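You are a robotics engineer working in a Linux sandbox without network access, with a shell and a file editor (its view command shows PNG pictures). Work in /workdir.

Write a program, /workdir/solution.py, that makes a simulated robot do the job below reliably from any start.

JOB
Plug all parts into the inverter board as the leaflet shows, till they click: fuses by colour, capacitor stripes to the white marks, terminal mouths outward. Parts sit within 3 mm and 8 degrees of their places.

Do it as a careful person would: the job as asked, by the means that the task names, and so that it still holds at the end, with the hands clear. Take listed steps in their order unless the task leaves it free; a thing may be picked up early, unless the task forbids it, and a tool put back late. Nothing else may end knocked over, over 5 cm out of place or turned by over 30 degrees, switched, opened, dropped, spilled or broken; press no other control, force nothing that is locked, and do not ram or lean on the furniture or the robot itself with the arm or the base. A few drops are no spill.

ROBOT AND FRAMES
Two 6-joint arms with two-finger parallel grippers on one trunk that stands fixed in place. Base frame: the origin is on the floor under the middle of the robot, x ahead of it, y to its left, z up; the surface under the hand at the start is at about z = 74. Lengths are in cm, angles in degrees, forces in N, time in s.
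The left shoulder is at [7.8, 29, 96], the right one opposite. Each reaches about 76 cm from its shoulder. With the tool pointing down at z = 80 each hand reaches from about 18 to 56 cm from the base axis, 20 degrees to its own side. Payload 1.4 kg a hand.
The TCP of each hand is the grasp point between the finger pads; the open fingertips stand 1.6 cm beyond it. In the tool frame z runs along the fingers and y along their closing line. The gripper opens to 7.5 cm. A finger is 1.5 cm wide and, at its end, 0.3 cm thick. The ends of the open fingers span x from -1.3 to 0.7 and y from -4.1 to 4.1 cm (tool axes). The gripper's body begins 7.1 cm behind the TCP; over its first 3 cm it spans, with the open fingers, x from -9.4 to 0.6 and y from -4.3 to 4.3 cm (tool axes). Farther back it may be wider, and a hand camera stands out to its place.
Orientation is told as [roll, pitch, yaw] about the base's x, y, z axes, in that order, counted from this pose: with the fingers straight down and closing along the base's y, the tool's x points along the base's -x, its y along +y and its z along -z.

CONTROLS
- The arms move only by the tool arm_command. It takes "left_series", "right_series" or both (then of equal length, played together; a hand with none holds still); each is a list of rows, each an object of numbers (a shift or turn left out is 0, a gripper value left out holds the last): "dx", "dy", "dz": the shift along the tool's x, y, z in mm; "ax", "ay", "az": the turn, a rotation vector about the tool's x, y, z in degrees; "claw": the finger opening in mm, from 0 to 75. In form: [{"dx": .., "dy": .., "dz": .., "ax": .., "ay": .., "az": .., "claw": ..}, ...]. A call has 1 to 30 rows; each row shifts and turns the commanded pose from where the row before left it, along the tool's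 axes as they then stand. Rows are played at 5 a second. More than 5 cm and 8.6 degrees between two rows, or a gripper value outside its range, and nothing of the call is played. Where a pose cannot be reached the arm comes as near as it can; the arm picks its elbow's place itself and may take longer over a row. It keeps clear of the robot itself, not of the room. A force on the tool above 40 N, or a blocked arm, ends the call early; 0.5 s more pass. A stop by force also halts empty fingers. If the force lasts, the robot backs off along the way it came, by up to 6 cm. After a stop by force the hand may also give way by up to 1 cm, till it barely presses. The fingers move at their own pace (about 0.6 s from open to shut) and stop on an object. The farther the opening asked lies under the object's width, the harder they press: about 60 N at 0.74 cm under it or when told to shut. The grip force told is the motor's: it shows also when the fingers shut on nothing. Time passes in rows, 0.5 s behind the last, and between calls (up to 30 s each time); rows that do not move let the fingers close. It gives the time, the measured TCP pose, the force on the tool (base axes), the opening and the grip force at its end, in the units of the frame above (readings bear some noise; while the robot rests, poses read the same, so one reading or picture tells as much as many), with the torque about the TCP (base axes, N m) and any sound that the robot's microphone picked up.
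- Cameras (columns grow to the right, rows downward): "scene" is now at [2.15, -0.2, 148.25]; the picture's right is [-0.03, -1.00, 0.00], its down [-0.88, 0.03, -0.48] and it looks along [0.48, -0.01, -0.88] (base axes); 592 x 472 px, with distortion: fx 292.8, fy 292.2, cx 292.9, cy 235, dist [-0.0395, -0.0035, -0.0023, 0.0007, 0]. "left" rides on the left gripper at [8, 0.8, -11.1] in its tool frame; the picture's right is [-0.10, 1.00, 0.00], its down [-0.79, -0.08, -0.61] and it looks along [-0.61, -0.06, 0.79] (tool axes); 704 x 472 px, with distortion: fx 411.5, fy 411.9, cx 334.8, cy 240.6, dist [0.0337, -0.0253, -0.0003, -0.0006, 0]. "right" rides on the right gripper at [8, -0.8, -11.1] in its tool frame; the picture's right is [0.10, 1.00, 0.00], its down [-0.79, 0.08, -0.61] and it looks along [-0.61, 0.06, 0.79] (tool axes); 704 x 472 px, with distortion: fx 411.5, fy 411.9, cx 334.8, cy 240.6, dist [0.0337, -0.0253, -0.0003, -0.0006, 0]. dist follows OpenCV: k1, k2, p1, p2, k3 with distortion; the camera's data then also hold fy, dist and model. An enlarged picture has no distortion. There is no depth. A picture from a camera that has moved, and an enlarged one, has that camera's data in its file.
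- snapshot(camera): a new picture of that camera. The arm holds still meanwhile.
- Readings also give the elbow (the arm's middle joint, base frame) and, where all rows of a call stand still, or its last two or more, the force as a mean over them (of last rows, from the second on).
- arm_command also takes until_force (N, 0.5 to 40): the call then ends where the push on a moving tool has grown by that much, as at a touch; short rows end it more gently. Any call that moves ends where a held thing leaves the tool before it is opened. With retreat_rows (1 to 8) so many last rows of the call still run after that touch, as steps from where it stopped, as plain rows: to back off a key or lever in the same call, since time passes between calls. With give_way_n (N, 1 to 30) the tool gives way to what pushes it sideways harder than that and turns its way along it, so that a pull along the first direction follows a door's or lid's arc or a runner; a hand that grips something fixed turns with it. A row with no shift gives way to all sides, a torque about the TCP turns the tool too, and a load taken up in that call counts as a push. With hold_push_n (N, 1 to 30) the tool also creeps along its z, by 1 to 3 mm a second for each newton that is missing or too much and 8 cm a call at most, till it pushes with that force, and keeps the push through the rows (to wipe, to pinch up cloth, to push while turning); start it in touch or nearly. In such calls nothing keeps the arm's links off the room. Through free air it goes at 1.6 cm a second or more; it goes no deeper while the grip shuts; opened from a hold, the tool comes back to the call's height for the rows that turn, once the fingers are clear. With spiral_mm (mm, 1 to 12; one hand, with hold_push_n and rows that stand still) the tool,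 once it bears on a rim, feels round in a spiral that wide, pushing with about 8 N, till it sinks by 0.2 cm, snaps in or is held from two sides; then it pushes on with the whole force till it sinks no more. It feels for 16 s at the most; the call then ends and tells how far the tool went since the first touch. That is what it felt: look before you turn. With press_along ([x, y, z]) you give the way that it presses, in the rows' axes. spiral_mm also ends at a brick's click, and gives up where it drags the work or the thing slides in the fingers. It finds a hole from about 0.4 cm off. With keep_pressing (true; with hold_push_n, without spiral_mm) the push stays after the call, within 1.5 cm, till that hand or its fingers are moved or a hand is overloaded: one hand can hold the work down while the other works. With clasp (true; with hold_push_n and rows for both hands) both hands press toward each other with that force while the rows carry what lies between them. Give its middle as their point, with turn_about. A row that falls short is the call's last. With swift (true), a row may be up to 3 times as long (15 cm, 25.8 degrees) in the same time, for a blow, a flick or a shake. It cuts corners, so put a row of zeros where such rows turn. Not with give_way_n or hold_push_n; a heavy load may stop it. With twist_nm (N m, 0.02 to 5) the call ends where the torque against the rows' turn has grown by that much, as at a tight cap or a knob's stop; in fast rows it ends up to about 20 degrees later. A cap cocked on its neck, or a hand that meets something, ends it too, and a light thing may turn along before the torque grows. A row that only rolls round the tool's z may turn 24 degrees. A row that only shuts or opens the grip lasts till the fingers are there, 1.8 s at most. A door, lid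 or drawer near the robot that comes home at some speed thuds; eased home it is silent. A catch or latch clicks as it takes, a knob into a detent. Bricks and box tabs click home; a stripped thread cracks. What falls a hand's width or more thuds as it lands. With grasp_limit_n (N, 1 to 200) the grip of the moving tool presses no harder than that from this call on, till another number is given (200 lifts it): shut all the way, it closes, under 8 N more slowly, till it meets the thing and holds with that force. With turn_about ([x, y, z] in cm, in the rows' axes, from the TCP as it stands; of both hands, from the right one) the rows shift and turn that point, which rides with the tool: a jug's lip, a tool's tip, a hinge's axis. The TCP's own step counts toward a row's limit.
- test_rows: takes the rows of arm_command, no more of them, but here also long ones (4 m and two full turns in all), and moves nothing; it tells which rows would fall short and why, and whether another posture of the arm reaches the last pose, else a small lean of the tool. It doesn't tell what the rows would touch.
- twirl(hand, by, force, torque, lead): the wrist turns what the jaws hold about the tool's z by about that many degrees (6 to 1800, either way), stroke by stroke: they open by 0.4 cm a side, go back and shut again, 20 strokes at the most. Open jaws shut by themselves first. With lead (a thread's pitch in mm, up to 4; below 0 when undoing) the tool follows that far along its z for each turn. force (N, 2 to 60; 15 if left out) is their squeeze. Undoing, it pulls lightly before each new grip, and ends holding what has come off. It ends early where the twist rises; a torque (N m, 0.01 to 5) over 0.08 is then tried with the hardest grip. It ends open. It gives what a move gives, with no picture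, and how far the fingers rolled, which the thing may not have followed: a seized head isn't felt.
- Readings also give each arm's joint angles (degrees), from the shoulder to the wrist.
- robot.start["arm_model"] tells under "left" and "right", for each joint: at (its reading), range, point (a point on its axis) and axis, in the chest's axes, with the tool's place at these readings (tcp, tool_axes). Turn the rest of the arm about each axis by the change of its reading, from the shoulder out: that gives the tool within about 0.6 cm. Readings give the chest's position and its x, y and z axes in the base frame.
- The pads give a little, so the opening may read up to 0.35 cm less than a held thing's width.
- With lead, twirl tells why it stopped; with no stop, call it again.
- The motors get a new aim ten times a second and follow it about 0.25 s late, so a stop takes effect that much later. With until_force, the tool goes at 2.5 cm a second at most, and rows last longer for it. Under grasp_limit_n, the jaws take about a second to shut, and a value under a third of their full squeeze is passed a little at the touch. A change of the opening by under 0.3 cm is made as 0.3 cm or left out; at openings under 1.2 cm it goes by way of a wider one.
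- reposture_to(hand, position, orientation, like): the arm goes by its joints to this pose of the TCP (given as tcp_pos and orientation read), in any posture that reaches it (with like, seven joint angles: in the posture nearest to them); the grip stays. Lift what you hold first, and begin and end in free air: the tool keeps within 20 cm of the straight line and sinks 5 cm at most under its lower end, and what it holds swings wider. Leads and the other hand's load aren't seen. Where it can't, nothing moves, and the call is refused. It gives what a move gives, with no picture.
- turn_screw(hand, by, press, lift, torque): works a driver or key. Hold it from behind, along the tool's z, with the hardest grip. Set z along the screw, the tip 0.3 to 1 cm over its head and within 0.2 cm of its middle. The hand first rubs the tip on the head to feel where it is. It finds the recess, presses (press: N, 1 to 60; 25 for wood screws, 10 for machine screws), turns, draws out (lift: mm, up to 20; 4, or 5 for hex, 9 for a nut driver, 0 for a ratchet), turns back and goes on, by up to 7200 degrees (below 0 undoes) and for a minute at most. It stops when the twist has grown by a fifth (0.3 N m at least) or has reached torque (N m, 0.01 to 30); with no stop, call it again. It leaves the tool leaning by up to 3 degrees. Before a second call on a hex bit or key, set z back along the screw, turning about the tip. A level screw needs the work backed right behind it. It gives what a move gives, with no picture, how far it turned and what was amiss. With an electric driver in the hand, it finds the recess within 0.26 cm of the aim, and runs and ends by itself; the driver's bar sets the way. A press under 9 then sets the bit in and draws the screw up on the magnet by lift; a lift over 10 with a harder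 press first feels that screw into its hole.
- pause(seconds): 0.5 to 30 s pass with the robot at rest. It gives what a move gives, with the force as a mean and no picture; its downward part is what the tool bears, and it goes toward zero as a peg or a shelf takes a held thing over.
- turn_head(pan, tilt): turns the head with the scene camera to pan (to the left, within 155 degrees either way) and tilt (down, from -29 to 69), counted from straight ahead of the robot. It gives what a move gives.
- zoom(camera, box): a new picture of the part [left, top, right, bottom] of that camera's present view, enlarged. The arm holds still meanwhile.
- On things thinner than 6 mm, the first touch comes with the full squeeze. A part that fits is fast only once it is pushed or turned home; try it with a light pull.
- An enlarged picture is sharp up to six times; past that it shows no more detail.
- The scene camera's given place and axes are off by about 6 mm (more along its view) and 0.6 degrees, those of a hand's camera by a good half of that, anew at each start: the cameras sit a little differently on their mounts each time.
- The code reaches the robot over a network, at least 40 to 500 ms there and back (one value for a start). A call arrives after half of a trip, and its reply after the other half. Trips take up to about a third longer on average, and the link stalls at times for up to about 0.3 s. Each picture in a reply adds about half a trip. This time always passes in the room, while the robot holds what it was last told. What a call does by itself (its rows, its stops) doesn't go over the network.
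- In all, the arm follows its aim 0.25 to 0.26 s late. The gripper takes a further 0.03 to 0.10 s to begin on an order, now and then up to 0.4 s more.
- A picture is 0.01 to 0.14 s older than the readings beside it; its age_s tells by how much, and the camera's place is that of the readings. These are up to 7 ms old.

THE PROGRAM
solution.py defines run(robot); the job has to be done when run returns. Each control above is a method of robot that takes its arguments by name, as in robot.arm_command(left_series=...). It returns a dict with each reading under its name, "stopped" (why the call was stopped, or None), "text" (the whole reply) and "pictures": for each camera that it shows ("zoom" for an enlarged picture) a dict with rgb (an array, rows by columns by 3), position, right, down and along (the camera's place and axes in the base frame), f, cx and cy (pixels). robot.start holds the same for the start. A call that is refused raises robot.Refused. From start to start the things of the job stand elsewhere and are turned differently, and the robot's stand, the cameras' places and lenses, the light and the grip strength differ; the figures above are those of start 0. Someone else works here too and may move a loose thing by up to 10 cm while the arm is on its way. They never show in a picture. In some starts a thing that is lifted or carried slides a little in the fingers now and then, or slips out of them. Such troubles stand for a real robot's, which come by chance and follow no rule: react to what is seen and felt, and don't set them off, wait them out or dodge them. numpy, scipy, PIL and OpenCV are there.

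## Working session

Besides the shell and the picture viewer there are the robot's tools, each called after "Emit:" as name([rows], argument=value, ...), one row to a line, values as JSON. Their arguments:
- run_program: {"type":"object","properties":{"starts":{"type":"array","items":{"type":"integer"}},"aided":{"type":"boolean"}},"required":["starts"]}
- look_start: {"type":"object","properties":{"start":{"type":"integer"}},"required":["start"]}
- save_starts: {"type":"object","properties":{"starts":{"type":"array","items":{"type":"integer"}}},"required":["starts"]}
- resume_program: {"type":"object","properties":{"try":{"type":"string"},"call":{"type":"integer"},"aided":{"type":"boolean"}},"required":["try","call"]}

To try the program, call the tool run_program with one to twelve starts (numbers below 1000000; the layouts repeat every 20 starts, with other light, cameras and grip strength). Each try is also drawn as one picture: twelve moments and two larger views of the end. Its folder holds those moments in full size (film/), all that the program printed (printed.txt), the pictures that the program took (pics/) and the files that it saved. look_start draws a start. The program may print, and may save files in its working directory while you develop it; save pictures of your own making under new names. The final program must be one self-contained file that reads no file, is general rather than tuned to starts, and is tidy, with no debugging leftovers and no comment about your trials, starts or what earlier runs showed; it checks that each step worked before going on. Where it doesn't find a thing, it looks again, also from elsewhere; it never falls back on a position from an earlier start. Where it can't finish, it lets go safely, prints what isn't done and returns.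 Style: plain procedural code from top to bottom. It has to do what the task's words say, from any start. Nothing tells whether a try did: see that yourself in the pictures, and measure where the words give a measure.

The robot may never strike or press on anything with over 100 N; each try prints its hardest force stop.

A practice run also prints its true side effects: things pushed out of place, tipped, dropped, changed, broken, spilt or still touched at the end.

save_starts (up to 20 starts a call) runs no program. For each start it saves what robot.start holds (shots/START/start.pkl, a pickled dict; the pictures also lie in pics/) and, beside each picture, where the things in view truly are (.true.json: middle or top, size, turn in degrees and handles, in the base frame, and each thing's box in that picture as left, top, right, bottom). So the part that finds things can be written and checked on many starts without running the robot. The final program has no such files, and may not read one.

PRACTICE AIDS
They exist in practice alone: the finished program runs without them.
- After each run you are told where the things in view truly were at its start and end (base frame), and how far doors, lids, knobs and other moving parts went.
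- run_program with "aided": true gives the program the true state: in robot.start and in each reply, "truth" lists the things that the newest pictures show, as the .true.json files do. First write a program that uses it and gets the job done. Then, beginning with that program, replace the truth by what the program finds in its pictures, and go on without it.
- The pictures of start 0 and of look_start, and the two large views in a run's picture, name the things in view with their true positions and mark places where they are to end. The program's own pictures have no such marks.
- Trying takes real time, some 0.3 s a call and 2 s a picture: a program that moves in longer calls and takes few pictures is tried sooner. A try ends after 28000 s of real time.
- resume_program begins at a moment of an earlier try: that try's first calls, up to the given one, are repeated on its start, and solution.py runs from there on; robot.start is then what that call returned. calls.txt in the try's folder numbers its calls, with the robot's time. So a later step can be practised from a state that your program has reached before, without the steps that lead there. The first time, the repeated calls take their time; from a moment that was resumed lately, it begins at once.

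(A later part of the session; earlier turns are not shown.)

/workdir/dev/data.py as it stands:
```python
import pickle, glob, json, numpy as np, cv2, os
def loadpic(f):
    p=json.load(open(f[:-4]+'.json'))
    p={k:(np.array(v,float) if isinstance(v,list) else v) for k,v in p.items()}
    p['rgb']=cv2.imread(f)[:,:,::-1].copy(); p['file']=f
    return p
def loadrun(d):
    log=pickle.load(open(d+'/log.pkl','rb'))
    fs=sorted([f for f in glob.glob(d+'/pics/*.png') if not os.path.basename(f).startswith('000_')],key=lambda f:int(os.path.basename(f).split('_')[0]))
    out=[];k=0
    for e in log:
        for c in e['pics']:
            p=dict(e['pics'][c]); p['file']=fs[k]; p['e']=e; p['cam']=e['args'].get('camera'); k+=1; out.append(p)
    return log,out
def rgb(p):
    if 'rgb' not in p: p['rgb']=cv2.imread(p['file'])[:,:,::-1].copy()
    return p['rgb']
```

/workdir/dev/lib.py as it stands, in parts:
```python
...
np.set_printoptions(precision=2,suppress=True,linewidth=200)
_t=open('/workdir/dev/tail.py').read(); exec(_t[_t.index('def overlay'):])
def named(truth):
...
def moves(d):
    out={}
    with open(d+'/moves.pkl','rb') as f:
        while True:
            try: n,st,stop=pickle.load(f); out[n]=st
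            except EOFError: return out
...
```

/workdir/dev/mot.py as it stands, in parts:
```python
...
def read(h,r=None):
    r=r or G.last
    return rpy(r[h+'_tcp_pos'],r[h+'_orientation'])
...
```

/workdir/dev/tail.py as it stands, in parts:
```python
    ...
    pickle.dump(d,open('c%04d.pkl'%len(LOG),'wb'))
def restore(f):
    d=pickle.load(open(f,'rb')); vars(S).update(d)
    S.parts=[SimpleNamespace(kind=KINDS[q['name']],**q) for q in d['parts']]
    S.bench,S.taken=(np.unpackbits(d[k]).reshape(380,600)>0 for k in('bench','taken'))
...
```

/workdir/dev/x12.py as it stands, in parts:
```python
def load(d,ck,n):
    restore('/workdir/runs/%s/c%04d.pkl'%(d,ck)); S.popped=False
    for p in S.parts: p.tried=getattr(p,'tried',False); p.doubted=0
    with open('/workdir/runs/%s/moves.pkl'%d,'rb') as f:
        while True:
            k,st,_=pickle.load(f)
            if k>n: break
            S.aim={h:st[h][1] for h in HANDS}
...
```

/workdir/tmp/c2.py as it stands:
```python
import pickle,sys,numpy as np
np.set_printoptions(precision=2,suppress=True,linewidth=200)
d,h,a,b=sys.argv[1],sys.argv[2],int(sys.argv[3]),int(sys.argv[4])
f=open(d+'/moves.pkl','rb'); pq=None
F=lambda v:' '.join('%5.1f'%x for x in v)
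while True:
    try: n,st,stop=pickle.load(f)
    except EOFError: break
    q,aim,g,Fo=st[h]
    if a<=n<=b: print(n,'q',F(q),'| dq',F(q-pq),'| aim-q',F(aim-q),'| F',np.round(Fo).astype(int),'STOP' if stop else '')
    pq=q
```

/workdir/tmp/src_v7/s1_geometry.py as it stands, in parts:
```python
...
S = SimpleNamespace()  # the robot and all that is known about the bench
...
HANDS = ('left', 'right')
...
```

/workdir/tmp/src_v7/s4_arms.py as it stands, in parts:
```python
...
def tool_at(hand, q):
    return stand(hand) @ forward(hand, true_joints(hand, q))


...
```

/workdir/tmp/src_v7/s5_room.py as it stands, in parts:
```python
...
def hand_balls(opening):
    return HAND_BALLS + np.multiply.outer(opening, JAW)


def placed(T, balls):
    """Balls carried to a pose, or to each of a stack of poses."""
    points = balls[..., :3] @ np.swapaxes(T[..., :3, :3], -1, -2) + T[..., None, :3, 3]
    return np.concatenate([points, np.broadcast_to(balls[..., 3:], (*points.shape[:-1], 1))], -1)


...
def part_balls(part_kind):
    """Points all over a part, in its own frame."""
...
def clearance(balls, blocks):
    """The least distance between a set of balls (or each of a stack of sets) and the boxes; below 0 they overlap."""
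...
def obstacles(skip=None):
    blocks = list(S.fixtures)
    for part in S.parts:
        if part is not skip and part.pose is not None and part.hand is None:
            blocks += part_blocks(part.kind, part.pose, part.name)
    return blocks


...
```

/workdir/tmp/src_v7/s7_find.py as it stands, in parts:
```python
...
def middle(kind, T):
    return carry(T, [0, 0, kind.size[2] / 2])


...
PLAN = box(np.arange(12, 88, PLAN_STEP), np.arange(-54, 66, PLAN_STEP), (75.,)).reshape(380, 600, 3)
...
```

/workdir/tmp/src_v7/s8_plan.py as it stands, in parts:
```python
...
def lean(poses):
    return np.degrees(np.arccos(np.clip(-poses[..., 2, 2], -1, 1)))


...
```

```bash
cd /workdir; export OMP_NUM_THREADS=1; python3 tmp/c2.py runs/042_start36 right 136 143; grep -n "stopped\|thud" runs/042_start36/out.txt | cut -c1-200 | head; tail -5 runs/042_start36/printed.txt | cut -c1-300; cat tmp/c4.py | head -20; cat tmp/t11.py | head -30
```

```text
136 q   7.0  66.3  51.9  54.9  98.8  43.1 | dq  -0.2   2.9  -2.2  -0.3  -0.1  -0.8 | aim-q  -0.4   1.1  -0.5  -1.1   0.1  -0.6 | F [-10  -1   1] 
137 q   7.0  66.3  52.0  54.7  98.8  43.1 | dq  -0.0  -0.1   0.1  -0.2   0.0  -0.0 | aim-q  -0.4   1.2  -0.6  -0.9   0.1  -0.6 | F [-7  1  2] 
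138 q   7.6  64.2  50.4  59.3  98.8  43.6 | dq   0.6  -2.1  -1.6   4.6  -0.0   0.5 | aim-q   0.3  -2.3  -0.7   0.2   0.0   0.3 | F [-1 -2 -3] 
140 q  10.5  52.8  65.9  53.4 106.8   9.8 | dq   2.9 -11.4  15.5  -5.9   8.0 -33.8 | aim-q  22.0 -23.1  39.9 -20.8 -65.7 -103.9 | F [0 0 1] STOP
142 q  10.4  52.8  65.9  53.4 106.8   9.9 | dq  -0.1   0.0  -0.0  -0.0  -0.0   0.1 | aim-q   0.1  -0.0   0.0   0.0   0.0  -0.1 | F [-1  0  1] 
143 q -60.9   5.1  94.6  79.8  90.3   0.1 | dq -71.3 -47.7  28.7  26.4 -16.5  -9.8 | aim-q  -0.5  -1.3   1.1   0.8  -1.1  -0.8 | F [ 3 -3  2] 
88:[140 281s]   text: heard: thud, thud | stopped in row 6 (right hand): the held thing left the tool; the commanded pose is now the measured one
89:[140 281s] TROUBLE the right arm was stopped: stopped in row 6 (right hand): the held thing left the tool; the commanded pose is now the measured one
90:[141 283s]   text: heard: thud
290:[482 1073s]   text: heard: snap | stopped in row 3 (right hand): the force on the tool passed its limit at 40 N (the readings are from after the stop); the commanded pose is now the measured one
Trying again: no transformer is within reach
Trying again: no transformer is within reach
Trying again: no transformer is within reach
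Trying again: no transformer is within reach
Not plugged in: transformer
exec(open('/workdir/dev/lib.py').read())
d=sys.argv[1]; ims=[]
for n in map(int,sys.argv[2:]):
    p=pic_at(d,n); print(n,p['file'])
    ims.append(cv2.resize(overlay(p,[(q.kind.model,q.pose if q.hand is None else tool(q.hand)@q.hold) for q in S.parts if (q.pose is not None or q.hand) and not q.seated]),None,fx=.9,fy=.9,interpolation=cv2.INTER_AREA))
h=max(i.shape[0] for i in ims); w=max(i.shape[1] for i in ims)
ims=[cv2.copyMakeBorder(i,0,h-i.shape[0],0,w-i.shape[1],0) for i in ims]
if len(ims)%2: ims.append(ims[0]*0)
cv2.imwrite('tmp/m.png',np.vstack([np.hstack(ims[i:i+2]) for i in range(0,len(ims),2)]))
exec(open('/workdir/dev/lib.py').read())
ims=[]
for d in sys.argv[1:]:
    c=pickle.load(open(sorted(glob.glob(d+'/c0*.pkl'))[0],'rb')); n0=int(sorted(glob.glob(d+'/c0*.pkl'))[0][-8:-4])
    ns=[int(f[-8:-4]) for f in sorted(glob.glob(d+'/p0*.pkl'))]; ns=[n for n in ns if n<=n0]
    P=[pic_at(d,n) for n in ns]; k=max(i for i,p in enumerate(P) if p['camera']=='scene' and p['f']<400)
    pics=P[k+1:k+5]; S.lens={'scene':P[k]}; S.stand=c['stand']; S.board=c['board']; S.balance=c['balance']
    map_fixtures(pics)
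    RGB=np.dstack([np.nan_to_num(plan_of(pics,lambda p:p['rgb'][...,ch].astype(np.float32))) for ch in (2,1,0)]).astype(np.uint8)
    bare=plan_of(pics, lambda pic: pic['bare']) > 0.5
    im=RGB.copy()
    large = shaped(shaped(S.bench & ~bare & ~(shadow(S.fixtures[2], 0.15) | shadow(S.fixtures[3])), cv2.MORPH_CLOSE, 0.6), cv2.MORPH_OPEN, 5.2)
    for m,col in ((S.bench,(255,0,0)),(S.taken,(0,255,0))):
        cs,_=cv2.findContours(m.astype(np.uint8),cv2.RETR_LIST,cv2.CHAIN_APPROX_NONE); cv2.drawContours(im,cs,-1,col,1)
    for T,h,n in S.fixtures:
        if n=='thing':
            pts=carry(T,box(2*h[0],2*h[1],(0,)))[[0,1,3,2]]; cv2.polylines(im,[np.rint((pts[:,:2]-PLAN[0,0,:2])[:,::-1]/PLAN_STEP).astype(np.int32)],True,(0,255,255),1)
    ims.append(im[::-1,::-1])
ims+=[ims[0]*0]*(-len(ims)%3)
cv2.imwrite("tmp/m.png",cv2.resize(np.vstack([np.hstack(ims[i:i+3]) for i in range(0,len(ims),3)]),None,fx=.75,fy=.75,interpolation=cv2.INTER_AREA))
```

View /workdir/runs/042_start36/film/04_278s.png

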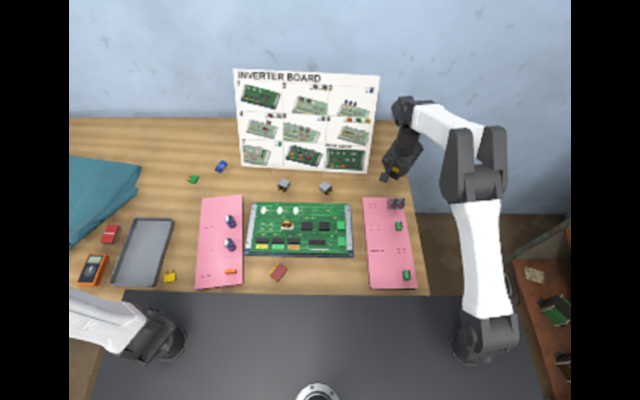

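```bash
cd /workdir; export OMP_NUM_THREADS=1; for d in runs/03[1-4]_* runs/042_*; do n=$(grep -c "TROUBLE.*left the tool" $d/out.txt 2>/dev/null); echo -n "$(basename $d):$n "; done; echo; grep -H "text.*left the tool\|heard: thud" runs/0[2-4]*/out.txt | cut -c6-150 | head -50
```

```text
031_start1:0 031_start13:1 031_start3:0 031_start7:0 032_start11:0 032_start12:0 032_start15:0 032_start16:0 032_start17:0 032_start18:0 032_start19:0 033_start15:0 033_start22:0 033_start24:0 033_start25:0 033_start28:2 033_start29:0 034_start26:0 034_start27:0 034_start30:1 034_start33:0 034_start34:0 034_start80:0 042_start36:1 042_start37:0 042_start41:0 042_start43:0 042_start46:0 042_start47:0 
023_start6/out.txt:[1211 2073s]   text: heard: thud, thud | stopped in row 14 (right hand): the held thing left the tool; the commanded pose is n
031_start13/out.txt:[403 801s]   text: stopped in row 4 (left hand): the held thing left the tool; the commanded pose is now the measured one
033_start28/out.txt:[146 356s]   text: stopped in row 10 (right hand): the held thing left the tool; the commanded pose is now the measured one
033_start28/out.txt:[208 524s]   text: stopped in row 6 (right hand): the held thing left the tool; the commanded pose is now the measured one
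034_start30/out.txt:[87 214s]   text: stopped in row 1 (left hand): the held thing left the tool; the commanded pose is now the measured one
042_start36/out.txt:[140 281s]   text: heard: thud, thud | stopped in row 6 (right hand): the held thing left the tool; the commanded pose is now
042_start36/out.txt:[141 283s]   text: heard: thud
```

```bash
cd /workdir; cat src/s8_plan.py
```

```text
# ---------------------------------------------------------------- choosing grasps
# A grasp is the tool's pose in the part's frame, with the width between the fingers and a cost; lower is better.

PAD = np.array([(x, 0, z) for z in np.arange(1.375, -1.3, -0.25)
                for x in np.arange(0.45, np.interp(z, (-1.33, 1.5), (-2.6, -0.73)), -0.25)])
PAD_POINT = pose([0.15, 0, -1.05])  # from the point that is gripped to the TCP
BACK = pose([0, 0, -3.6])           # from a grasp to where its approach begins
SPARE = 0.5                         # room on each side of a part for fingers that let it go
SPARES = (1.25, 1, 0.75, 0.5, 0.35)  # the same for fingers that take it, as far as there is room

# Balls along the camera's view: of a held part, and of a resting part from where the approach begins.
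SIGHT_LINE = np.array([(8 * share, 0, 1.5 - 12.6 * share, 1.3 - share) for share in np.arange(0.15, 0.8, 0.1)])
VIEW_CONE = np.array([(8 * share, 0, 1 - 15.7 * share, 2.6 * (1 - share)) for share in np.arange(0.2, 0.9, 0.07)])


def stations(low, high):
    reach = max((high - low) / 2 - 0.5, 0.15)
    return (low + high) / 2 + np.linspace(-reach, reach, 2 * int(np.ceil(min(reach / 0.45, 3))) + 1)


def grasps_of(kind):
    """All grasps with the pads flat on two faces of a part. 'aside' is the grip's distance from the part's z axis."""
    if not hasattr(kind, 'grasps'):
        table = []
        spins = [turn(z=spin) for spin in (range(0, 90, 15) if kind is KINDS['capacitor'] else [0])]
        for axis, angle, flip in itertools.product((0, 1), range(0, 360, 10), (1, -1)):
            low, high = kind.faces[axis].min(0), kind.faces[axis].max(0)
            y = flip * np.eye(3)[axis]
            z = rot(y * angle) @ [0, 0, -1]
            points = box(*[(0,) if k == axis else stations(low[k], high[k]) for k in range(3)])
            G = np.tile(pose(R=np.c_[np.cross(y, z), y, z]) @ PAD_POINT, (len(points), 1, 1))
            pad = carry(G[0], PAD) + points[:, None]
            G[:, :3, 3] += points
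            on = ((pad > low) & (pad < high)).all(-1)
            area, centre = on.sum(1) / 16, (pad * on[..., None]).sum(1) / np.maximum(on.sum(1), 1)[:, None]
            cost = 3 * np.maximum(1 - area / 2.4, 0) ** 2 + 0.4 * norm(centre - [0, 0, kind.size[2] / 2]) ** 2
            columns = np.full(len(G), high[axis] - low[axis]), cost, norm(centre[:, :2])
            table += [[column[area > 0.7] for column in (spin @ G, *columns)] for spin in spins]
        kind.grasps = SimpleNamespace(**dict(zip(('pose', 'width', 'cost', 'aside'), map(np.concatenate, zip(*table)))))
    return kind.grasps


def loose_grasps(kind, T):
    """Grasps from any side, also askew, banked or near an end: good enough to move a resting part to a better place."""
    corners, centre = carry(T, kind.model.corners), middle(kind, T)
    bottom, top = corners[:, 2].min(), corners[:, 2].max()
    yaw, bank, lean, aside, depth = box(range(0, 360, 10), (0, -10, 10), range(-60, 61, 6), np.arange(-1.6, 1.7, 0.8),
                                        (1.3, 0.6)).T
    yaw += np.degrees(np.arctan2(*T[1::-1, abs(T[2, :3]).argmin()]))
    level = Rotation.from_euler('Z', yaw[:, None], degrees=True).as_matrix()
    spans = (carry(T, part_balls(kind)[:, :3]) - centre) @ level
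    low, high = spans.min(1), spans.max(1)
    width, rise = (high - low)[:, 1], np.sin(np.radians(abs(bank)))
    G = np.tile(np.eye(4), (len(yaw), 1, 1))
    G[:, :3, :3] = Rotation.from_euler('ZXY', np.c_[yaw, bank, lean], degrees=True).as_matrix() @ DOWN
    G[:, :3, 3] = centre + level[:, :, 1] * (high + low)[:, 1:2] / 2 + level[:, :, 0] * aside[:, None]
    tips = 0.55 + 0.006 * abs(lean)
    G[:, 2, 3] = np.maximum(top - depth, bottom + tips + (width / 2 + 0.4) * rise)
    overlap = top - G[:, 2, 3] + tips - width / 2 * rise
    along = abs(level[:, :, 1] @ T[:3, :3])
    askew, on_pins = np.degrees(np.arccos(np.minimum(along.max(1), 1))), along[:, 2] > 0.7
    cost = 3 + (askew / 15) ** 2 * (1 + abs(aside)) + on_pins + 2 * abs(aside) + 12 * rise + 2 * np.maximum(1.5 - overlap, 0)
    k = (overlap > 0.3) & (aside > low[:, 0] + 0.4) & (aside < high[:, 0] - 0.4) & (cost < 20)
    return SimpleNamespace(pose=inv(T) @ G[k] @ PAD_POINT, width=width[k], cost=cost[k])


def strain(hand, poses, bent=46):
    """The cost of the arm's posture at each pose: it moves finely only well within its reach.

    The more the wrist's true pitch differs from its reading, the sooner the arm is at the end of its true reach.
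    """
    q, pitch = rough_joints(hand, poses), S.correction[hand][3]
    elbow = rough_joints(hand, pose([max(0.33 * pitch, 0), 0, 0]) @ poses)[..., 2]
    cost = (np.maximum(14 - slack(q), 0) / 8) ** 2 + (np.maximum(bent - elbow, 0) / 11) ** 2
    return np.where((slack(q) > 1) & (elbow > bent - 30) & (q[..., 2] > 14 + 12 * abs(pitch) ** 0.5), cost, np.inf)


def lean(poses):
    return np.degrees(np.arccos(np.clip(-poses[..., 2, 2], -1, 1)))


def squeeze(room, scant, ample, least=None):
    """The cost of having only so much room."""
    cost = 4 * (np.maximum(ample - room, 0) / (ample - scant)) ** 2
    return np.where(room > (scant if least is None else least), cost, np.inf)


def best_of(hand, grasps, cost, room_cost, count):
    """The cheapest grasps, as (cost, hand, pose, width); the room round them is checked only as far as needed."""
    order, chosen = np.argsort(cost)[:np.isfinite(cost).sum()], []
    for first in range(0, len(order), 150):
        some = order[first:first + 150]
        if len(chosen) >= count and cost[some[0]] > chosen[count - 1][0]:
            break
        chosen += [(c, hand, grasps.pose[k], grasps.width[k]) for k, c in zip(some, cost[some] + room_cost(some)) if c < 99]
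        chosen.sort(key=lambda c: c[0])
    return chosen[:count]


def round_about(part, point):
    """The obstacles near a point. What is right under it is sunk a little, since the fingertips may touch that."""
    blocks = []
    for T, half, name in near(obstacles(part), point, 24):
        under = abs(T[2, 3] + half[2] - floor_at(point)) < 0.01
        blocks.append((pose([0, 0, -0.45 * under]) @ T, half, name))
    return blocks


def view_room(poses, blocks):
    """How clear the camera's view of a resting part is, from where the approach to each pose begins."""
    return np.minimum(clearance(placed(poses, VIEW_CONE), [S.stand]),
                      clearance(placed(poses, VIEW_CONE * [1, 1, 1, 0.5]), blocks))


def pick_costs(poses, widths, blocks, spares):
    """The cost of going down on a part at each pose, for each room to spare beside the fingers."""
    costs = []
    for spare in spares:
        balls = np.concatenate([placed(P, hand_balls(widths + 2 * spare)) for P in (poses, poses @ BACK)], 1)
        costs.append(squeeze(clearance(balls, blocks), 0.1, 0.55, -0.25) + (0.45 / spare) ** 2
                     + 2 * np.maximum(1.6 - clearance(balls, [S.stand]), 0))
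    return np.array(costs) + 3 * np.clip(-view_room(poses, blocks), 0, 1.5)


def picks(part, T, hand, grasps, count):
    """The best grasps with which a hand can take a part that rests at T."""
    poses, blocks = T @ grasps.pose, round_about(part, middle(part.kind, T))
    cost = grasps.cost + np.where((lean(poses) < 66) & (grasps.width < 6), (lean(poses) / 25) ** 2, np.inf)
    cost += np.max([strain(hand, P) for P in (poses, poses @ BACK, pose([0, 0, 1.5]) @ poses)], axis=0)
    for miss in S.misses:
        cost += 4 * (norm(poses[:, :3, 3] - miss[:3, 3]) + 4 * norm(poses[:, :3, 0] - miss[:3, 0]) < 1.3)
    return best_of(hand, grasps, cost, lambda k: pick_costs(poses[k], grasps.width[k], blocks, SPARES[2::2]).min(0),
                   count)


def seatings(part, target, hand, grasps, count):
    """The best grasps with which a hand can plug a part in."""
    poses, blocks = target @ grasps.pose, near(obstacles(part), target[:3, 3], 24)
    cost = grasps.cost + 3 * grasps.aside ** 2 + np.where(lean(poses) < 43, (lean(poses) / 22) ** 2, np.inf)
    cost += 1.5 * np.maximum(strain(hand, poses, 57), strain(hand, pose([0, 0, 3]) @ poses))
    cost += (np.maximum(0.72 - unit((poses @ mount(hand))[:, :3, 3] - target[:3, 3])[:, 2], 0) / 0.16) ** 2  # flat views
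    cost += 14 * (part.kind is KINDS['choke']) * abs(grasps.pose[:, 0, 1])  # gripped across, its ring may roll

    def room_cost(k):
        room = [clearance(placed(poses[k], hand_balls(grasps.width[k] + 2 * s)), blocks) for s in (0, SPARE)]
        return squeeze(np.minimum(*room), 0.2, 0.7) + 1.5 * np.clip(-clearance(placed(poses[k], SIGHT_LINE), blocks), 0, 1)

    return best_of(hand, grasps, cost, room_cost, count)


def between_hands(A, a_width, B, b_width, spare=SPARE):
    """The room between two hands with grasps A and B (stacks) on one part, while the one or the other is open."""
    room = np.full(len(A), 9.)
    for a, b in ((a_width, b_width + 2 * spare), (a_width + 2 * SPARE, b_width)):
        for P, p, Q, q in ((A, a, B, b), (B, b, A, a)):
            k = room > 0
            x, y, z, radius = placed(inv(P[k]) @ Q[k], hand_balls(q[k])).T
            for n, faces in enumerate(SHUT_HAND):
                points = np.array([x, abs(y) - p[k] / 2 * (n < 3), z, np.ones_like(x)], np.float32)
                room[k] = np.minimum(room[k], (np.tensordot(faces, points, 1).max(0) - radius).min(0))
    k = room > 0
    room[k] = np.minimum(room[k], apart(placed(A[k], BODY_BALLS), placed(B[k], BODY_BALLS)) - 1)
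    return room


SHUT_HAND = [faces.astype(np.float32) for faces in hand_solids(0)[3:]]
MEETINGS = np.array([pose(place, R) for place in box((30, 36, 42), (-7, 0, 7), (85, 89, 94))
                     for R in Rotation.random(1200, random_state=0).as_matrix()])


def meeting(part, giver, A, B):
    """Where a hand with grasp A can give a part to the other with grasp B: (cost, the part's pose)."""
    taker, blocks = OTHER[giver], obstacles(part)
    cost = strain(giver, MEETINGS @ A) + (MEETINGS[:, 2, 3] - 85) / 6 + abs(MEETINGS[:, 0, 3] - 38) / 12
    poses, cost = MEETINGS[cost < 9], cost[cost < 9]
    cost += np.max([strain(taker, poses @ B), strain(taker, poses @ B @ BACK), strain(giver, poses @ A @ BACK)], axis=0)
    for k in np.argsort(cost)[:min(60, np.isfinite(cost).sum())]:
        arms = [np.vstack([arm_balls(hand, rough_joints(hand, poses[k] @ G)), placed(poses[k] @ G, BODY_BALLS),
                           placed(poses[k] @ G @ BACK, BODY_BALLS)]) for hand, G in ((giver, A), (taker, B))]
        if clearance(np.vstack(arms), blocks) > 2.5 and min(apart(arms[0][:7], arms[1]), apart(arms[0], arms[1][:7])) > 3:
            return cost[k], poses[k]
    return np.inf, None


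def handover(part, takes, seats, limit):
    """The best pair of a grasp that takes a part and one of the other hand that seats it: (cost, take, seat, where)."""
    best, fitting = (limit, None, None, None), []
    if not takes or not seats:
        return best
    (a_cost, _, A, a_width), (b_cost, _, B, b_width) = (map(np.array, zip(*grasps)) for grasps in (takes, seats))
    cost = a_cost[:, None] + b_cost + np.where(A[:, :3, 2] @ B[:, :3, 2].T < 0.45, 2, np.inf)
    order = np.argsort(cost, axis=None)[:min((cost < limit).sum(), 9000)]
    for first in range(0, len(order), 300):
        i, j = np.unravel_index(order[first:first + 300], cost.shape)
        if len(fitting) > 20 and cost[i[0], j[0]] > fitting[0][0]:
            break
        total = cost[i, j] + squeeze(between_hands(A[i], a_width[i], B[j], b_width[j], 0.7), 0.1, 0.6, 0.27)
        fitting = sorted(fitting + [f for f in zip(total, i, j) if f[0] < limit])
    tried = []
    for total, i, j in fitting:
        relative = A[i, :3, :3].T @ B[j, :3, :3]
        if total < best[0] and len(tried) < 6 and all(abs(relative - R).max() > 0.3 for R in tried):
            tried.append(relative)
            extra, where = meeting(part, takes[i][1], A[i], B[j])
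            best = min(best, (total + extra, takes[i], seats[j], where), key=lambda b: b[0])
    return best


def plan_pick(part, T, seats):
    """The best way to take a part that rests at T, straight to its place or by the other hand: (cost, grasp)."""
    best, grasps = (40, None), grasps_of(part.kind)
    for hand in HANDS:
        if seats[hand]:
            cost, _, G, width = map(np.array, zip(*seats[hand]))
            direct = picks(part, T, hand, SimpleNamespace(pose=G, width=width, cost=cost), 1)
            best = min([best] + [(take[0], take) for take in direct], key=lambda b: b[0])
    for hand in HANDS:
        if seats[OTHER[hand]] and best[0] > seats[OTHER[hand]][0][0] + 2:
            pair = handover(part, picks(part, T, hand, grasps, 120), seats[OTHER[hand]], best[0])
            best = pair[:2] if pair[1] else best
    return best


def all_seatings(part, target):
    return {hand: seatings(part, target, hand, grasps_of(part.kind), 160) for hand in HANDS}


def detour_cost(part, seats):
    """The cost of laying a part down and taking it anew."""
    return 9 + 3 * part.laid + min([seats[hand][0][0] for hand in HANDS if seats[hand]], default=np.inf)


def plan_fetch(part, seats):
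    """As plan_pick; but where that is poor, a grasp with which the part can be laid down somewhere better."""
    best, detour = plan_pick(part, part.pose, seats), detour_cost(part, seats)
    for hand, grasps in itertools.product(HANDS, (grasps_of(part.kind), loose_grasps(part.kind, part.pose))):
        if best[0] > detour:
            best = min([best] + [(take[0] + detour, take) for take in picks(part, part.pose, hand, grasps, 1)],
                       key=lambda b: b[0])
    return best


def plan_laying(part, seats, width):
    """Where a held part is best laid down so that it can be taken anew. Returns its pose there."""
    hand, G, kind = part.hand, inv(part.hold), part.kind
    things = [b for b in obstacles(part) if b[2] != 'bench']
    inside = cv2.distanceTransform(S.bench.astype(np.uint8), cv2.DIST_L2, 5) * PLAN_STEP
    places, free = [], []
    for (x, y, _), margin in zip(PLAN[::12, ::12].reshape(-1, 3), inside[::12, ::12].ravel()):
        if margin > 4.5 and 23 < x < 58 and abs(y) < 26:
            floors = {floor_at(corner) for corner in box(5, 5, (0,)) + [x, y, 0]}
            if len(floors) == 1 and max(floors) < FOAM_Z + 0.2:
                places.append(pose([x, y, max(floors) - TABLE_Z]))
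                free.append(min(margin - 3, clearance(np.array([[x, y, TABLE_Z + 1, 0]]), things)))
    rests = np.array([T @ turn(z=180 * way) for way in range(kind.ways) for T, _ in resting_poses(kind, TABLE_Z)])
    rests = rests[lean(rests @ G) < 64][::2]
    poses = (np.array(places)[:, None] @ rests).reshape(-1, 4, 4)
    wanted = OTHER[min(HANDS, key=lambda h: seats[h][0][0] if seats[h] else 99)]
    cost = np.maximum(strain(hand, poses @ G), strain(hand, poses @ G @ BACK)) + (lean(poses @ G) / 30) ** 2
    cost += abs(norm(poses[:, :2, 3] - [6, 30 * SIDE[wanted]]) - 34) / 5 + 2 * (abs(poses[:, 2, kind.flat]) < 0.9)
    cost += np.outer(6 + 4 * np.maximum(6.5 - np.array(free), 0), rests[:, 2, 2] > 0.9).ravel()  # on its pins it may topple
    found = []
    for k in np.argsort(cost)[:min(np.isfinite(cost).sum(), 1500)]:
        T = poses[k]
        if len(found) < 8 and all(norm(T[:3, 3] - F[:3, 3]) > 9 or abs(T - F)[:3, :3].max() > 0.8 for _, F in found) \
                and clearance(placed(T, part_balls(kind)), [b for b in things if b[2] != 'holder']) > 2.2 \
                and clearance(placed(T @ G, hand_balls(7.5)), [S.stand]) > 1.8 \
                and clearance(placed(T @ G, hand_balls(width + 2 * SPARE)), round_about(part, middle(kind, T))) > 0.15:
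            found.append((0.3 * cost[k] + plan_pick(part, T, seats)[0], T))
    if not found:
        raise Trouble('no place to lay the %s down' % part.name)
    return min(found, key=lambda f: f[0])[1]


def plan_slide(part):
    """How shut fingertips, set behind a lying part, can slide it to a handier place: (hand, tool pose, shift) or None."""
    centre, balls = middle(part.kind, part.pose), placed(part.pose, part_balls(part.kind))
    hand, floor, blocks = HANDS[int(centre[1] < 0)], floor_at(centre), round_about(part, centre)
    things, out = [b for b in blocks if b[0][2, 3] + b[1][2] > floor + 0.1] + [S.stand], centre[:2] - [6, 30 * SIDE[hand]]
    angles = box(np.degrees(np.arctan2(*out[::-1])) + np.array([-10, 0, 10]), range(-76, 21, 4), range(-90, 91, 15))
    turns = np.array([pose(R=R @ DOWN) for R in Rotation.from_euler('ZYZ', angles, degrees=True).as_matrix()])

    def cost_at(poses):
        cost = strain(hand, poses) + (lean(poses) / 35) ** 2
        fingers = placed(poses[np.isfinite(cost)], hand_balls(0))
        cost[np.isfinite(cost)] += squeeze(clearance(fingers, blocks), 0.3, 0.8) + squeeze(clearance(fingers, things), 0.5, 3)
        return cost

    best = (np.inf, None, None)
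    for angle in np.arange(0, 360, 15) + S.random.uniform(0, 15):
        ahead = rot([0, 0, angle])[:, 0]
        way, end = [pose(ahead * distance) for distance in (0, 2, 4, 6, 8)], centre + 8 * ahead
        room = np.array([clearance(placed(T, balls), things) for T in way])
        if room.min() > min(room[0] - 0.2, 0.8) and floor_at(end) == floor and S.bench[covered(box(6, 6, (0,)) + end)].all():
            behind = centre - ahead * (1 + (part.kind.size / 2 / abs(ahead @ part.pose[:3, :3]).clip(0.01)).min())
            poses = pose([*behind[:2], max(balls[:, 2].max() - 0.8, floor + 0.3)]) @ turns @ pose([0.1, 0, -1.55])
            cost = np.max([cost_at(T @ poses) for T in way[::2] + [pose([0, 0, 2.5])]], axis=0)
            cost += abs(norm(out + 8 * ahead[:2]) - 38) / 1.5 + 2 * max(3 - room[-1], 0)
            best = min(best, (cost.min(), poses[cost.argmin()], 8 * ahead), key=lambda b: b[0])
    return None if best[1] is None or part.pose[2, 2] > 0.5 else (hand, *best[1:])
```

```bash
cd /workdir; export OMP_NUM_THREADS=1; cat > tmp/d1.py <<'E'
exec(open('/workdir/dev/lib.py').read())
d='runs/042_start36'; restore(d+'/c0139.pkl'); M=moves(d)
for h in HANDS: print(h, S.correction[h][:6])
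part=[p for p in S.parts if p.hand][0]
q0=M[138]['right'][0]; q1=M[140]['right'][0]; a=M[140]['right'][1]
blocks=obstacles()
for s in np.linspace(0,1,6):
    T=tool_at('right',q0+(q1-q0)*s); print(s,middle(part.kind,T@part.hold),'lean',lean(T),'room',clearance(placed(T,np.vstack([hand_balls(3.5),placed(part.hold,part_balls(part.kind))])),blocks))
for s in np.linspace(0,1,8):
    T=tool_at('right',q0+(a-q0)*s); print('whole',s,middle(part.kind,T@part.hold))
P=PLAN[S.bench]; print(P.min(0),P.max(0))
for x in (40,50,56,62,70,76): 
    k=abs(P[:,0]-x)<.3; print(x,P[k,1].min() if k.any() else None)
print(inv(part.hold))
print([ (n,T[:3,3],h) for T,h,n in S.fixtures if n not in('thing',)])
E
python3 tmp/d1.py; python3 - <<'E'
import json,glob
for f in glob.glob('/workdir/shots/16/pics/*scene.true.json'):
    d=json.load(open(f)); d=d if isinstance(d,list) else d['things']
    for q in d: print(q['name'],q.get('centre',q.get('top')),q.get('size'),q.get('yaw'))
E
```

```text
smoothing capacitor [59.8, 32.7, 75.2] [2.5, 2.5, 4.7] -24.0
smoothing capacitor [30.9, 24.1, 77.0] [2.5, 2.5, 4.7] -81.0
smoothing capacitor [38.0, 25.2, 77.0] [2.5, 2.5, 4.7] -81.0
heat sink [45.2, -23.0, 76.7] [4.6, 2.4, 4.2] -90.0
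drive transformer [56.7, -23.8, 75.5] [3.6, 3.0, 3.7] 53.0
ring choke [53.2, 17.6, 74.8] [3.4, 1.6, 4.2] 169.0
changeover relay [52.3, 11.4, 75.0] [2.8, 2.1, 4.1] 65.0
changeover relay [51.5, -2.2, 75.0] [2.8, 2.1, 4.1] 136.0
blade fuse [22.8, 39.9, 74.4] [2.9, 0.9, 3.3] -75.0
blade fuse [23.8, 23.1, 75.9] [2.9, 0.9, 3.3] -81.0
driver module [24.7, 10.9, 74.6] [4.4, 1.2, 3.5] -35.0
terminal plug [38.0, -23.1, 75.9] [1.6, 2.4, 2.7] -90.0
terminal plug [23.6, -23.1, 75.9] [1.6, 2.4, 2.7] -90.0
parts holder [34.0, 28.0, 74.7] [12.4, 28.0, 1.4] -81.0
parts holder [34.4, -19.7, 74.7] [12.4, 28.0, 1.4] -90.0
tray [29.5, 49.0, 75.1] [12.0, 20.0, 2.2] -90.0Traceback (most recent call last):
  File "/workdir/tmp/d1.py", line 2, in <module>
    d='runs/042_start36'; restore(d+'/c0139.pkl'); M=moves(d)
                          ^^^^^^^
NameError: name 'restore' is not defined
```

```bash
cd /workdir; export OMP_NUM_THREADS=1; cat >> dev/lib.py <<'E'
exec(_t[_t.index('def restore'):_t.index('def overlay')])
E
python3 tmp/d1.py 2>&1 | cut -c1-600
```

```text
left [ 0.51 -0.13  0.03  1.61  0.17  0.74]
right [-0.5  -0.01  0.42 -1.78 -0.61 -0.03]
0.0 [ 56.68 -24.57  77.83] lean 11.564686747185783 room 2.270523
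0.2 [ 56.09 -24.88  78.46] lean 13.026995685138974 room 2.8018875
0.4 [ 55.49 -25.23  79.11] lean 14.52646253532806 room 2.948763
0.6000000000000001 [ 54.91 -25.6   79.78] lean 16.05228393605866 room 2.7528791
0.8 [ 54.32 -25.99  80.46] lean 17.59722762016045 room 2.3090653
1.0 [ 53.75 -26.4   81.16] lean 19.156302687973145 room 2.3436484
whole 0.0 [ 56.68 -24.57  77.83]
whole 0.14285714285714285 [ 54.35 -20.06  78.56]
whole 0.2857142857142857 [ 51.76 -15.96  79.33]
whole 0.42857142857142855 [ 48.98 -12.16  80.13]
whole 0.5714285714285714 [45.96 -8.54 81.  ]
whole 0.7142857142857142 [42.63 -5.07 82.03]
whole 0.8571428571428571 [38.88 -1.81 83.33]
whole 1.0 [34.63  1.07 85.  ]
[ 16.6 -29.4  75. ] [84.  65.8 75. ]
40 -29.39999999999965
50 -29.39999999999965
56 -29.39999999999965
62 -29.39999999999965
70 -29.39999999999965
76 -29.39999999999965
[[-0.    1.   -0.   -0.02]
 [-0.18 -0.   -0.98  0.56]
 [-0.98 -0.    0.18 -0.04]
 [ 0.    0.    0.    1.  ]]
[('bench', array([100.,   0.,  37.]), array([100., 200.,  37.])), ('stand', array([-1.74,  0.02, 83.3 ]), array([18.2, 42. ,  3.1])), ('base', array([37.79,  5.04, 74.65]), array([15.2 ,  8.9 ,  0.65])), ('board', array([37.79,  5.04, 75.1 ]), array([13.5,  8. ,  1.1])), ('clamp', array([37.97, 18.99, 75.85]), array([0.75, 7.  , 0.65])), ('clamp', array([37.61, -8.91, 75.85]), array([0.75, 7.  , 0.65])), ('socket', array([32.72,  0.1 , 76.65]), array([2.4 , 0.6 , 0.45])), ('socket', array([37.76,  3.04, 76.7 ]), array([1.6, 1.2, 0.5])), ('socket', array([37.7 , -1.96, 76.7 ]), array([1.6, 1.2,
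```

```bash
cd /workdir; sed -n 1,135p src/s7_find.py
```

```text
# ---------------------------------------------------------------- recognising parts

def colours_at(pic, points):
    points = points[in_frame(pic, points)]
    u, v = np.rint(pixel(pic, points[~hidden(points, pic['pose'][:3, 3], pic['hiders'])])).astype(int).T
    return pic['rgb'][v, u]


def balance(pics):
    """Sets a camera's white balance on the wood before and behind the board."""
    strips = carry(S.board, box(np.arange(-12, 12, 0.5), (-14, -13, -12, -11, 15, 16, 17), (TABLE_Z - BOARD_Z,)))
    wood = np.median(np.vstack([colours_at(pic, strips) for pic in pics] + [WOOD]), axis=0)
    S.balance[pics[0]['camera']] = WOOD / np.float32(wood)


def likeness(pic):
    """How well each pixel matches each colour, from 0 to 1 (colours by rows by columns)."""
    if 'like' not in pic:
        rgb = cv2.GaussianBlur(pic['rgb'].astype(np.float32), (0, 0), 0.8) * S.balance[pic['camera']] / 255
        hue, saturation, value = cv2.split(cv2.cvtColor(rgb, cv2.COLOR_RGB2HSV))
        channels = ((hue + 60) % 360 - 60, 6), (saturation, 0.09), (value, 0.15)
        if pic['camera'] != 'scene':  # a part's colours stay vivid in the shade of the fingers
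            np.maximum(value, 0.6 * (saturation > 0.68) * (value > 0.12), out=value)
        pic['like'] = np.array([np.clip(1 - np.max([np.maximum(low - x, x - high) / soft for (x, soft), (low, high)
                                                    in zip(channels, ranges)], axis=0), 0, 1)
                                for ranges in SHADES.values()])
        pic['like'][1][(pic['rgb'][..., 0] > 248) & (rgb[..., 2] > 1.03 * rgb[..., 1]) & (saturation < 0.4)] = 1  # glare
        pic['bare'] = pic['like'][:2].max(0)
    return pic['like']


def colour_scores(kind, pic, T, shifts):
    """How well the part's colours lie on the picture's and end at its outline, for each shift in pixels."""
    skin = seen_skin(kind.model, pic, T)
    if len(skin) < 8:
        return np.zeros(len(shifts))
    skin = skin[::len(skin) // 160 + 1]
    like, colours = likeness(pic).reshape(len(COLOURS), -1), skin[:, 6].astype(int)
    i = shifted_pixels(pic, pixel(pic, carry(T, skin[:, :3])), shifts)
    shaded = (skin[:, 3:6] @ T[2, :3] < 0.5) | ('held' in pic)
    mirrors = (colours == COLOURS.index('grey')) & ('held' in pic)
    inside = np.maximum(like[colours[:, None], i], 0.7 * shaded[:, None] * (1 - pic['bare'].ravel()[i] * ~mirrors[:, None]))
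    weight = skin[:, 7] * np.where(shaded, 0.5, 1)
    w, t, h = kind.size
    hull = cv2.convexHull(pixel(pic, carry(T, box(w + 0.4, t + 0.4, (-0.2, h + 0.2)))).astype(np.float32))[:, 0]
    rim = np.vstack([hull + (np.roll(hull, 1, 0) - hull) * share for share in np.arange(0.1, 1, 0.2)])
    i = shifted_pixels(pic, rim, shifts)
    clutter = 0.8 * (1 - pic['bare'].ravel()[i]) * ('held' not in pic)
    spill = np.maximum(like[COLOURS.index(kind.colour), i], clutter).mean(0)
    return weight @ inside / weight.sum() - 0.7 * spill


def floor_at(point):
    """The height of the bench, a holder or the board under a point."""
    return max([TABLE_Z] + [T[2, 3] + half[2] for T, half, name in S.fixtures if name in ('holder', 'board')
                            and (abs(carry(inv(T), point)[:2]) < half[:2]).all()])


def middle(kind, T):
    return carry(T, [0, 0, kind.size[2] / 2])


def resting_poses(kind, floor):
    """The poses in which a part can rest on a floor at the origin, each with a bonus for how likely it is."""
    ups = [(0, 0, 0), (180, 0, 0), (90, 0, 0), (0, -90, 0)] + [(-90, 0, 0), (0, 90, 0)] * (kind.ways == 1)
    ups = [turn(*up) for up in ups]
    if kind is KINDS['capacitor']:
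        ups += [turn(y=-90) @ turn(z=roll) for roll in (45, 135, 225, 315)]
    for up in ups:
        stuck = up[2, 2] > 0.9 and abs(floor - FOAM_Z) < 0.1
        T = up @ pose([0, 0, -kind.size[2] / 2])
        height = floor + (kind.size[2] / 2 if stuck else -carry(T, kind.model.corners)[:, 2].min())
        likely = stuck or up[2, kind.flat] > 0.9 or kind is KINDS['capacitor'] and abs(up[2, 2]) < 0.1
        halved = abs(up[2, 2]) > 0.9 and kind.flat == 1
        for yaw in np.arange(-90, 90 if halved else 270, 15):
            yield pose([0, 0, height], S.board[:3, :3] @ rot([0, 0, yaw])) @ T, 0.04 if likely else -0.06


def rate(kind, pics, T, sigma, prior=None, axes=None):
    """Fits a part from pose T. Returns how well it then matches the pictures (about 1 at best) and its pose."""
    frame = inv(T) @ pose(middle(kind, T), axes)
    T, _, quality = fit(kind.model, pics, T, sigma, prior, frame, reaches=(6, 4, 3, 2, 1.5, 1.2))
    return quality + 0.5 * np.mean([colour_scores(kind, pic, T, np.zeros((1, 2), int)) for pic in pics]), T


def unlikely(kind, pic, T):
    """A penalty for a pose in which a part would be sunk into what it rests on, hang above it or be mostly hidden."""
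    body = placed(T, part_balls(kind)[:27])
    sunk = -clearance(body, S.fixtures)
    hanging = carry(T, kind.model.corners)[:, 2].min() - floor_at(middle(kind, T))
    unseen = hidden((body[:, :3] + middle(kind, T)) / 2, pic['pose'][:3, 3], pic['hiders']).mean()
    return 0.5 * np.clip(sunk - 0.3, 0, 1) + 0.3 * np.clip(hanging - 0.5, 0, 1) + np.clip(unseen - 0.5, 0, 1)


def leaning_poses(kind, T):
    """Poses like T in which a part leans with one end on something."""
    centre = middle(kind, T)
    for axis, angle in itertools.product(np.argsort(abs(T[2, :3]))[:2], (-28, 28)):
        leaning = pose(centre, rot(angle * T[:3, axis])) @ pose(-centre) @ T
        corners = carry(leaning, kind.model.corners)
        foot = corners[corners[:, 2].argmin()]
        yield pose([0, 0, floor_at(foot) - foot[2]]) @ leaning, -0.06


def locate(kind, pic, point, radius, known=()):
    """Looks for a resting part round a point, also in known poses (each with a bonus). Returns its match and pose."""
    scale = pic['f'] / norm(pic['pose'][:3, 3] - point)
    step = max(2, round(0.25 * scale))
    shifts, uv = shift_grid(radius * scale, step), pixel(pic, point)

    def slid(T, shift):
        return pose(ground(pic, uv + shift, middle(kind, T)[2]) - middle(kind, T)) @ T

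    def best_fits(*guesses):
        found, fits = [], []
        for T, bonus in itertools.chain(*guesses):
            T = slid(T, 0)
            scores = colour_scores(kind, pic, T, shifts)
            if scores.max() > 0.15:
                scores += edge_scores(kind.model, pic, T, shifts, step / 2)
                T = slid(T, shifts[scores.argmax()])
                found.append((scores.max() + bonus - unlikely(kind, pic, T), bonus, T))
        for _, bonus, T in sorted(found, key=lambda f: -f[0])[:5]:
            score, T = rate(kind, [pic], T, [0.6, 0.6, 0.15, 6, 6, 12])
            fits.append((score + bonus - unlikely(kind, pic, T), T))
        return fits

    floors = {round(floor_at(ground(pic, uv, z) + shift), 1) for z in (75, 77) for shift in box(3, 3, (0,))}
    fits = best_fits(known, *[resting_poses(kind, floor) for floor in floors])
    if known and all(score < 0.8 for score, _ in fits):
        fits += best_fits(*[leaning_poses(kind, T) for _, T in fits])
    return max([(0, None)] + fits, key=lambda f: f[0])
```

```bash
cd /workdir; f() { awk -v a=$2 -v b=$3 '{n=substr($1,2)+0; if(n>=a&&n<=b) print}' runs/$1/out.txt | grep -v " held \|every row\|found " | cut -c1-170; }; f 042_start46 150 200 | head -50
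```

```text
[154 297s]   taker sees 0.35 [-.12 .58 -.05 .28 .16 -.05] q [26 39 95 46 47 64] [51 -1.47 155 -25 86 -92] rooms [0.55 .53 .54 .53]
[156 300s]   half way [0.05 -.27 -.19 .91 .12 -.01] F=[-4  6  3] open 5.44
[157 302s]   close_in [0.20 -.37 -.17 .51 .74 -.38] F=[-5  9  6]
[157 302s]   NOT taken; giver moved [-1.65 -.35 .11]
[160 305s]      moved 1.04 [0.00 -.01 -.01 -.03 -.02 .03]
[161 305s]   taker sees 0.20 [-.12 .45 -.06 .31 .43 -.19] q [26 40 95 46 47 65] [51 -2.60 155 -25 86 -93] rooms [0.55 .53 .54 .53]
[163 309s]   half way [0.02 -.17 -.10 .42 .16 -.04] F=[-4  6  4] open 5.45
[164 311s]   close_in [0.24 -.10 -.24 -.06 .86 -.27] F=[-6  8  4]
[164 311s]   NOT taken; giver moved [-1.57 -.19 -.25]
[167 314s]      moved 1.02 [-.00 -.00 -.00 -.03 .02 .01]
[168 314s]   taker sees 0.18 [-.11 .36 -.03 .28 .44 -.27] q [26 40 95 46 47 65] [51 -1.90 155 -27 86 -92] rooms [0.55 .53 .54 .53]
[170 318s]   half way [0.01 -.16 -.15 .43 .10 .07] F=[-4  7  4] open 5.45
[171 320s]   close_in [0.24 -.11 -.21 -.01 .88 -.42] F=[-4  8  6]
[171 320s]   NOT taken; giver moved [-1.62 -.20 -.25]
[174 322s]      moved 1.01 [-.00 -.01 -.00 -.01 .03 -.01]
[174 322s] TROUBLE the left hand missed the transformer
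[175 324s]   lay at [29 3.60 75] up [0.00 1.00 .00] lean 0.20
[181 344s] FETCH transformer right cost 3.64 at [29 3.60 75] lean 0.00 w 3.60
[183 346s]   examine transformer 1.02 [-.02 -.10 .26 .27 -.37 .87]
[184 349s]   half way [0.37 .08 .17 .08 .39 .17] F=[ 0 -1  2] open 6.14
[185 350s]   close_in [0.14 .05 .09 -.27 .21 -.19] F=[-4 -6  2]
[186 352s]   gripped 3.53 of 3.60
[188 354s]      moved 0.92 [-.01 -.04 -.15 -.02 .04 .02]
[188 354s] OPTIONS transformer right direct 15.78 handover 3.32 limit 15.78
[190 359s]      moved 0.96 [-.01 -.05 -.04 .18 -.00 .00]
[193 366s]   taker sees 0.41 [-.15 .60 -.17 .04 -.57 .17] q [31 48 86 40 36 68] [46 -12 153 -2.40 88 -98] rooms [0.54 .52 .52 .52]
[195 370s]   half way [0.07 -.14 -.02 .22 .17 -.09] F=[-3  4  2] open 5.45
[196 372s]   close_in [-.02 .13 .02 .12 -.02 .26] F=[-2  4  1]
[197 373s]   taken 2.92 of 3.00 F=[-2  4  1] giver moved [-.01 .05 .00]
```

```bash
cd /workdir; grep -h -A6 "taker sees" runs/03[1-4]_*/out.txt runs/042_*/out.txt | grep "taker sees\|taken" | awk '/taker sees/{s=$5" "$6" "$7" "$8; next} {print s, "|", $3,$4}' | sort -n | head -24; echo; grep -h "taker sees" runs/03[1-4]_*/out.txt runs/042_*/out.txt | wc -l;  grep -h "NOT taken" runs/03[1-4]_*/out.txt runs/042_*/out.txt | wc -l; python3 - <<'E'
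import cv2,numpy as np,glob
fs=sorted(glob.glob('/workdir/runs/042_start46/o*taker.jpg'))
print([f[-15:-10] for f in fs])
ims=[cv2.imread(f) for f in fs if f[-14:-10] in('0154','0161','0193')]
cv2.imwrite('/workdir/tmp/m.png',np.hstack(ims))
E
```

```text
0.18 [-.11 .36 -.03 | NOT taken;
0.20 [-.12 .45 -.06 | NOT taken;
0.29 [-.06 .07 -.02 | taken 3.09
0.35 [-.12 .58 -.05 | NOT taken;
0.41 [-.15 .60 -.17 | taken 2.92
0.44 [0.43 -.14 .19 | taken 2.30
0.45 [-.07 .20 -.19 | taken 2.34
0.45 [-.10 .21 -.21 | taken 4.36
0.45 [-.22 .11 -.20 | taken 1.13
0.50 [-.02 -.01 -.05 | taken 1.42
0.50 [0.01 .03 .13 | taken 2.33
0.50 [0.05 -.04 .03 | taken 4.50
0.53 [-.04 .03 -.06 | taken 1.40
0.54 [-.06 -.02 .01 | taken 1.44
0.54 [-.12 .09 -.02 | taken 1.40
0.54 [-.40 -.06 -.33 | taken 2.36
0.57 [-.09 -.16 -.01 | taken 1.12
0.58 [-.02 -.06 -.01 | taken 4.48
0.59 [-.09 .04 -.07 | taken 1.41
0.59 [-.12 .08 -.05 | taken 1.40
0.60 [-.07 .14 .03 | taken 1.50
0.60 [-.09 -.02 .14 | taken 1.10
0.60 [0.00 -.08 .00 | taken 1.41
0.60 [0.09 -.11 -.10 | taken 4.48

245
3
['o0090', 'o0154', 'o0161', 'o0168', 'o0193', 'o0277', 'o0349', 'o0383', 'o0433', 'o0484', 'o0543', 'o0646']
```

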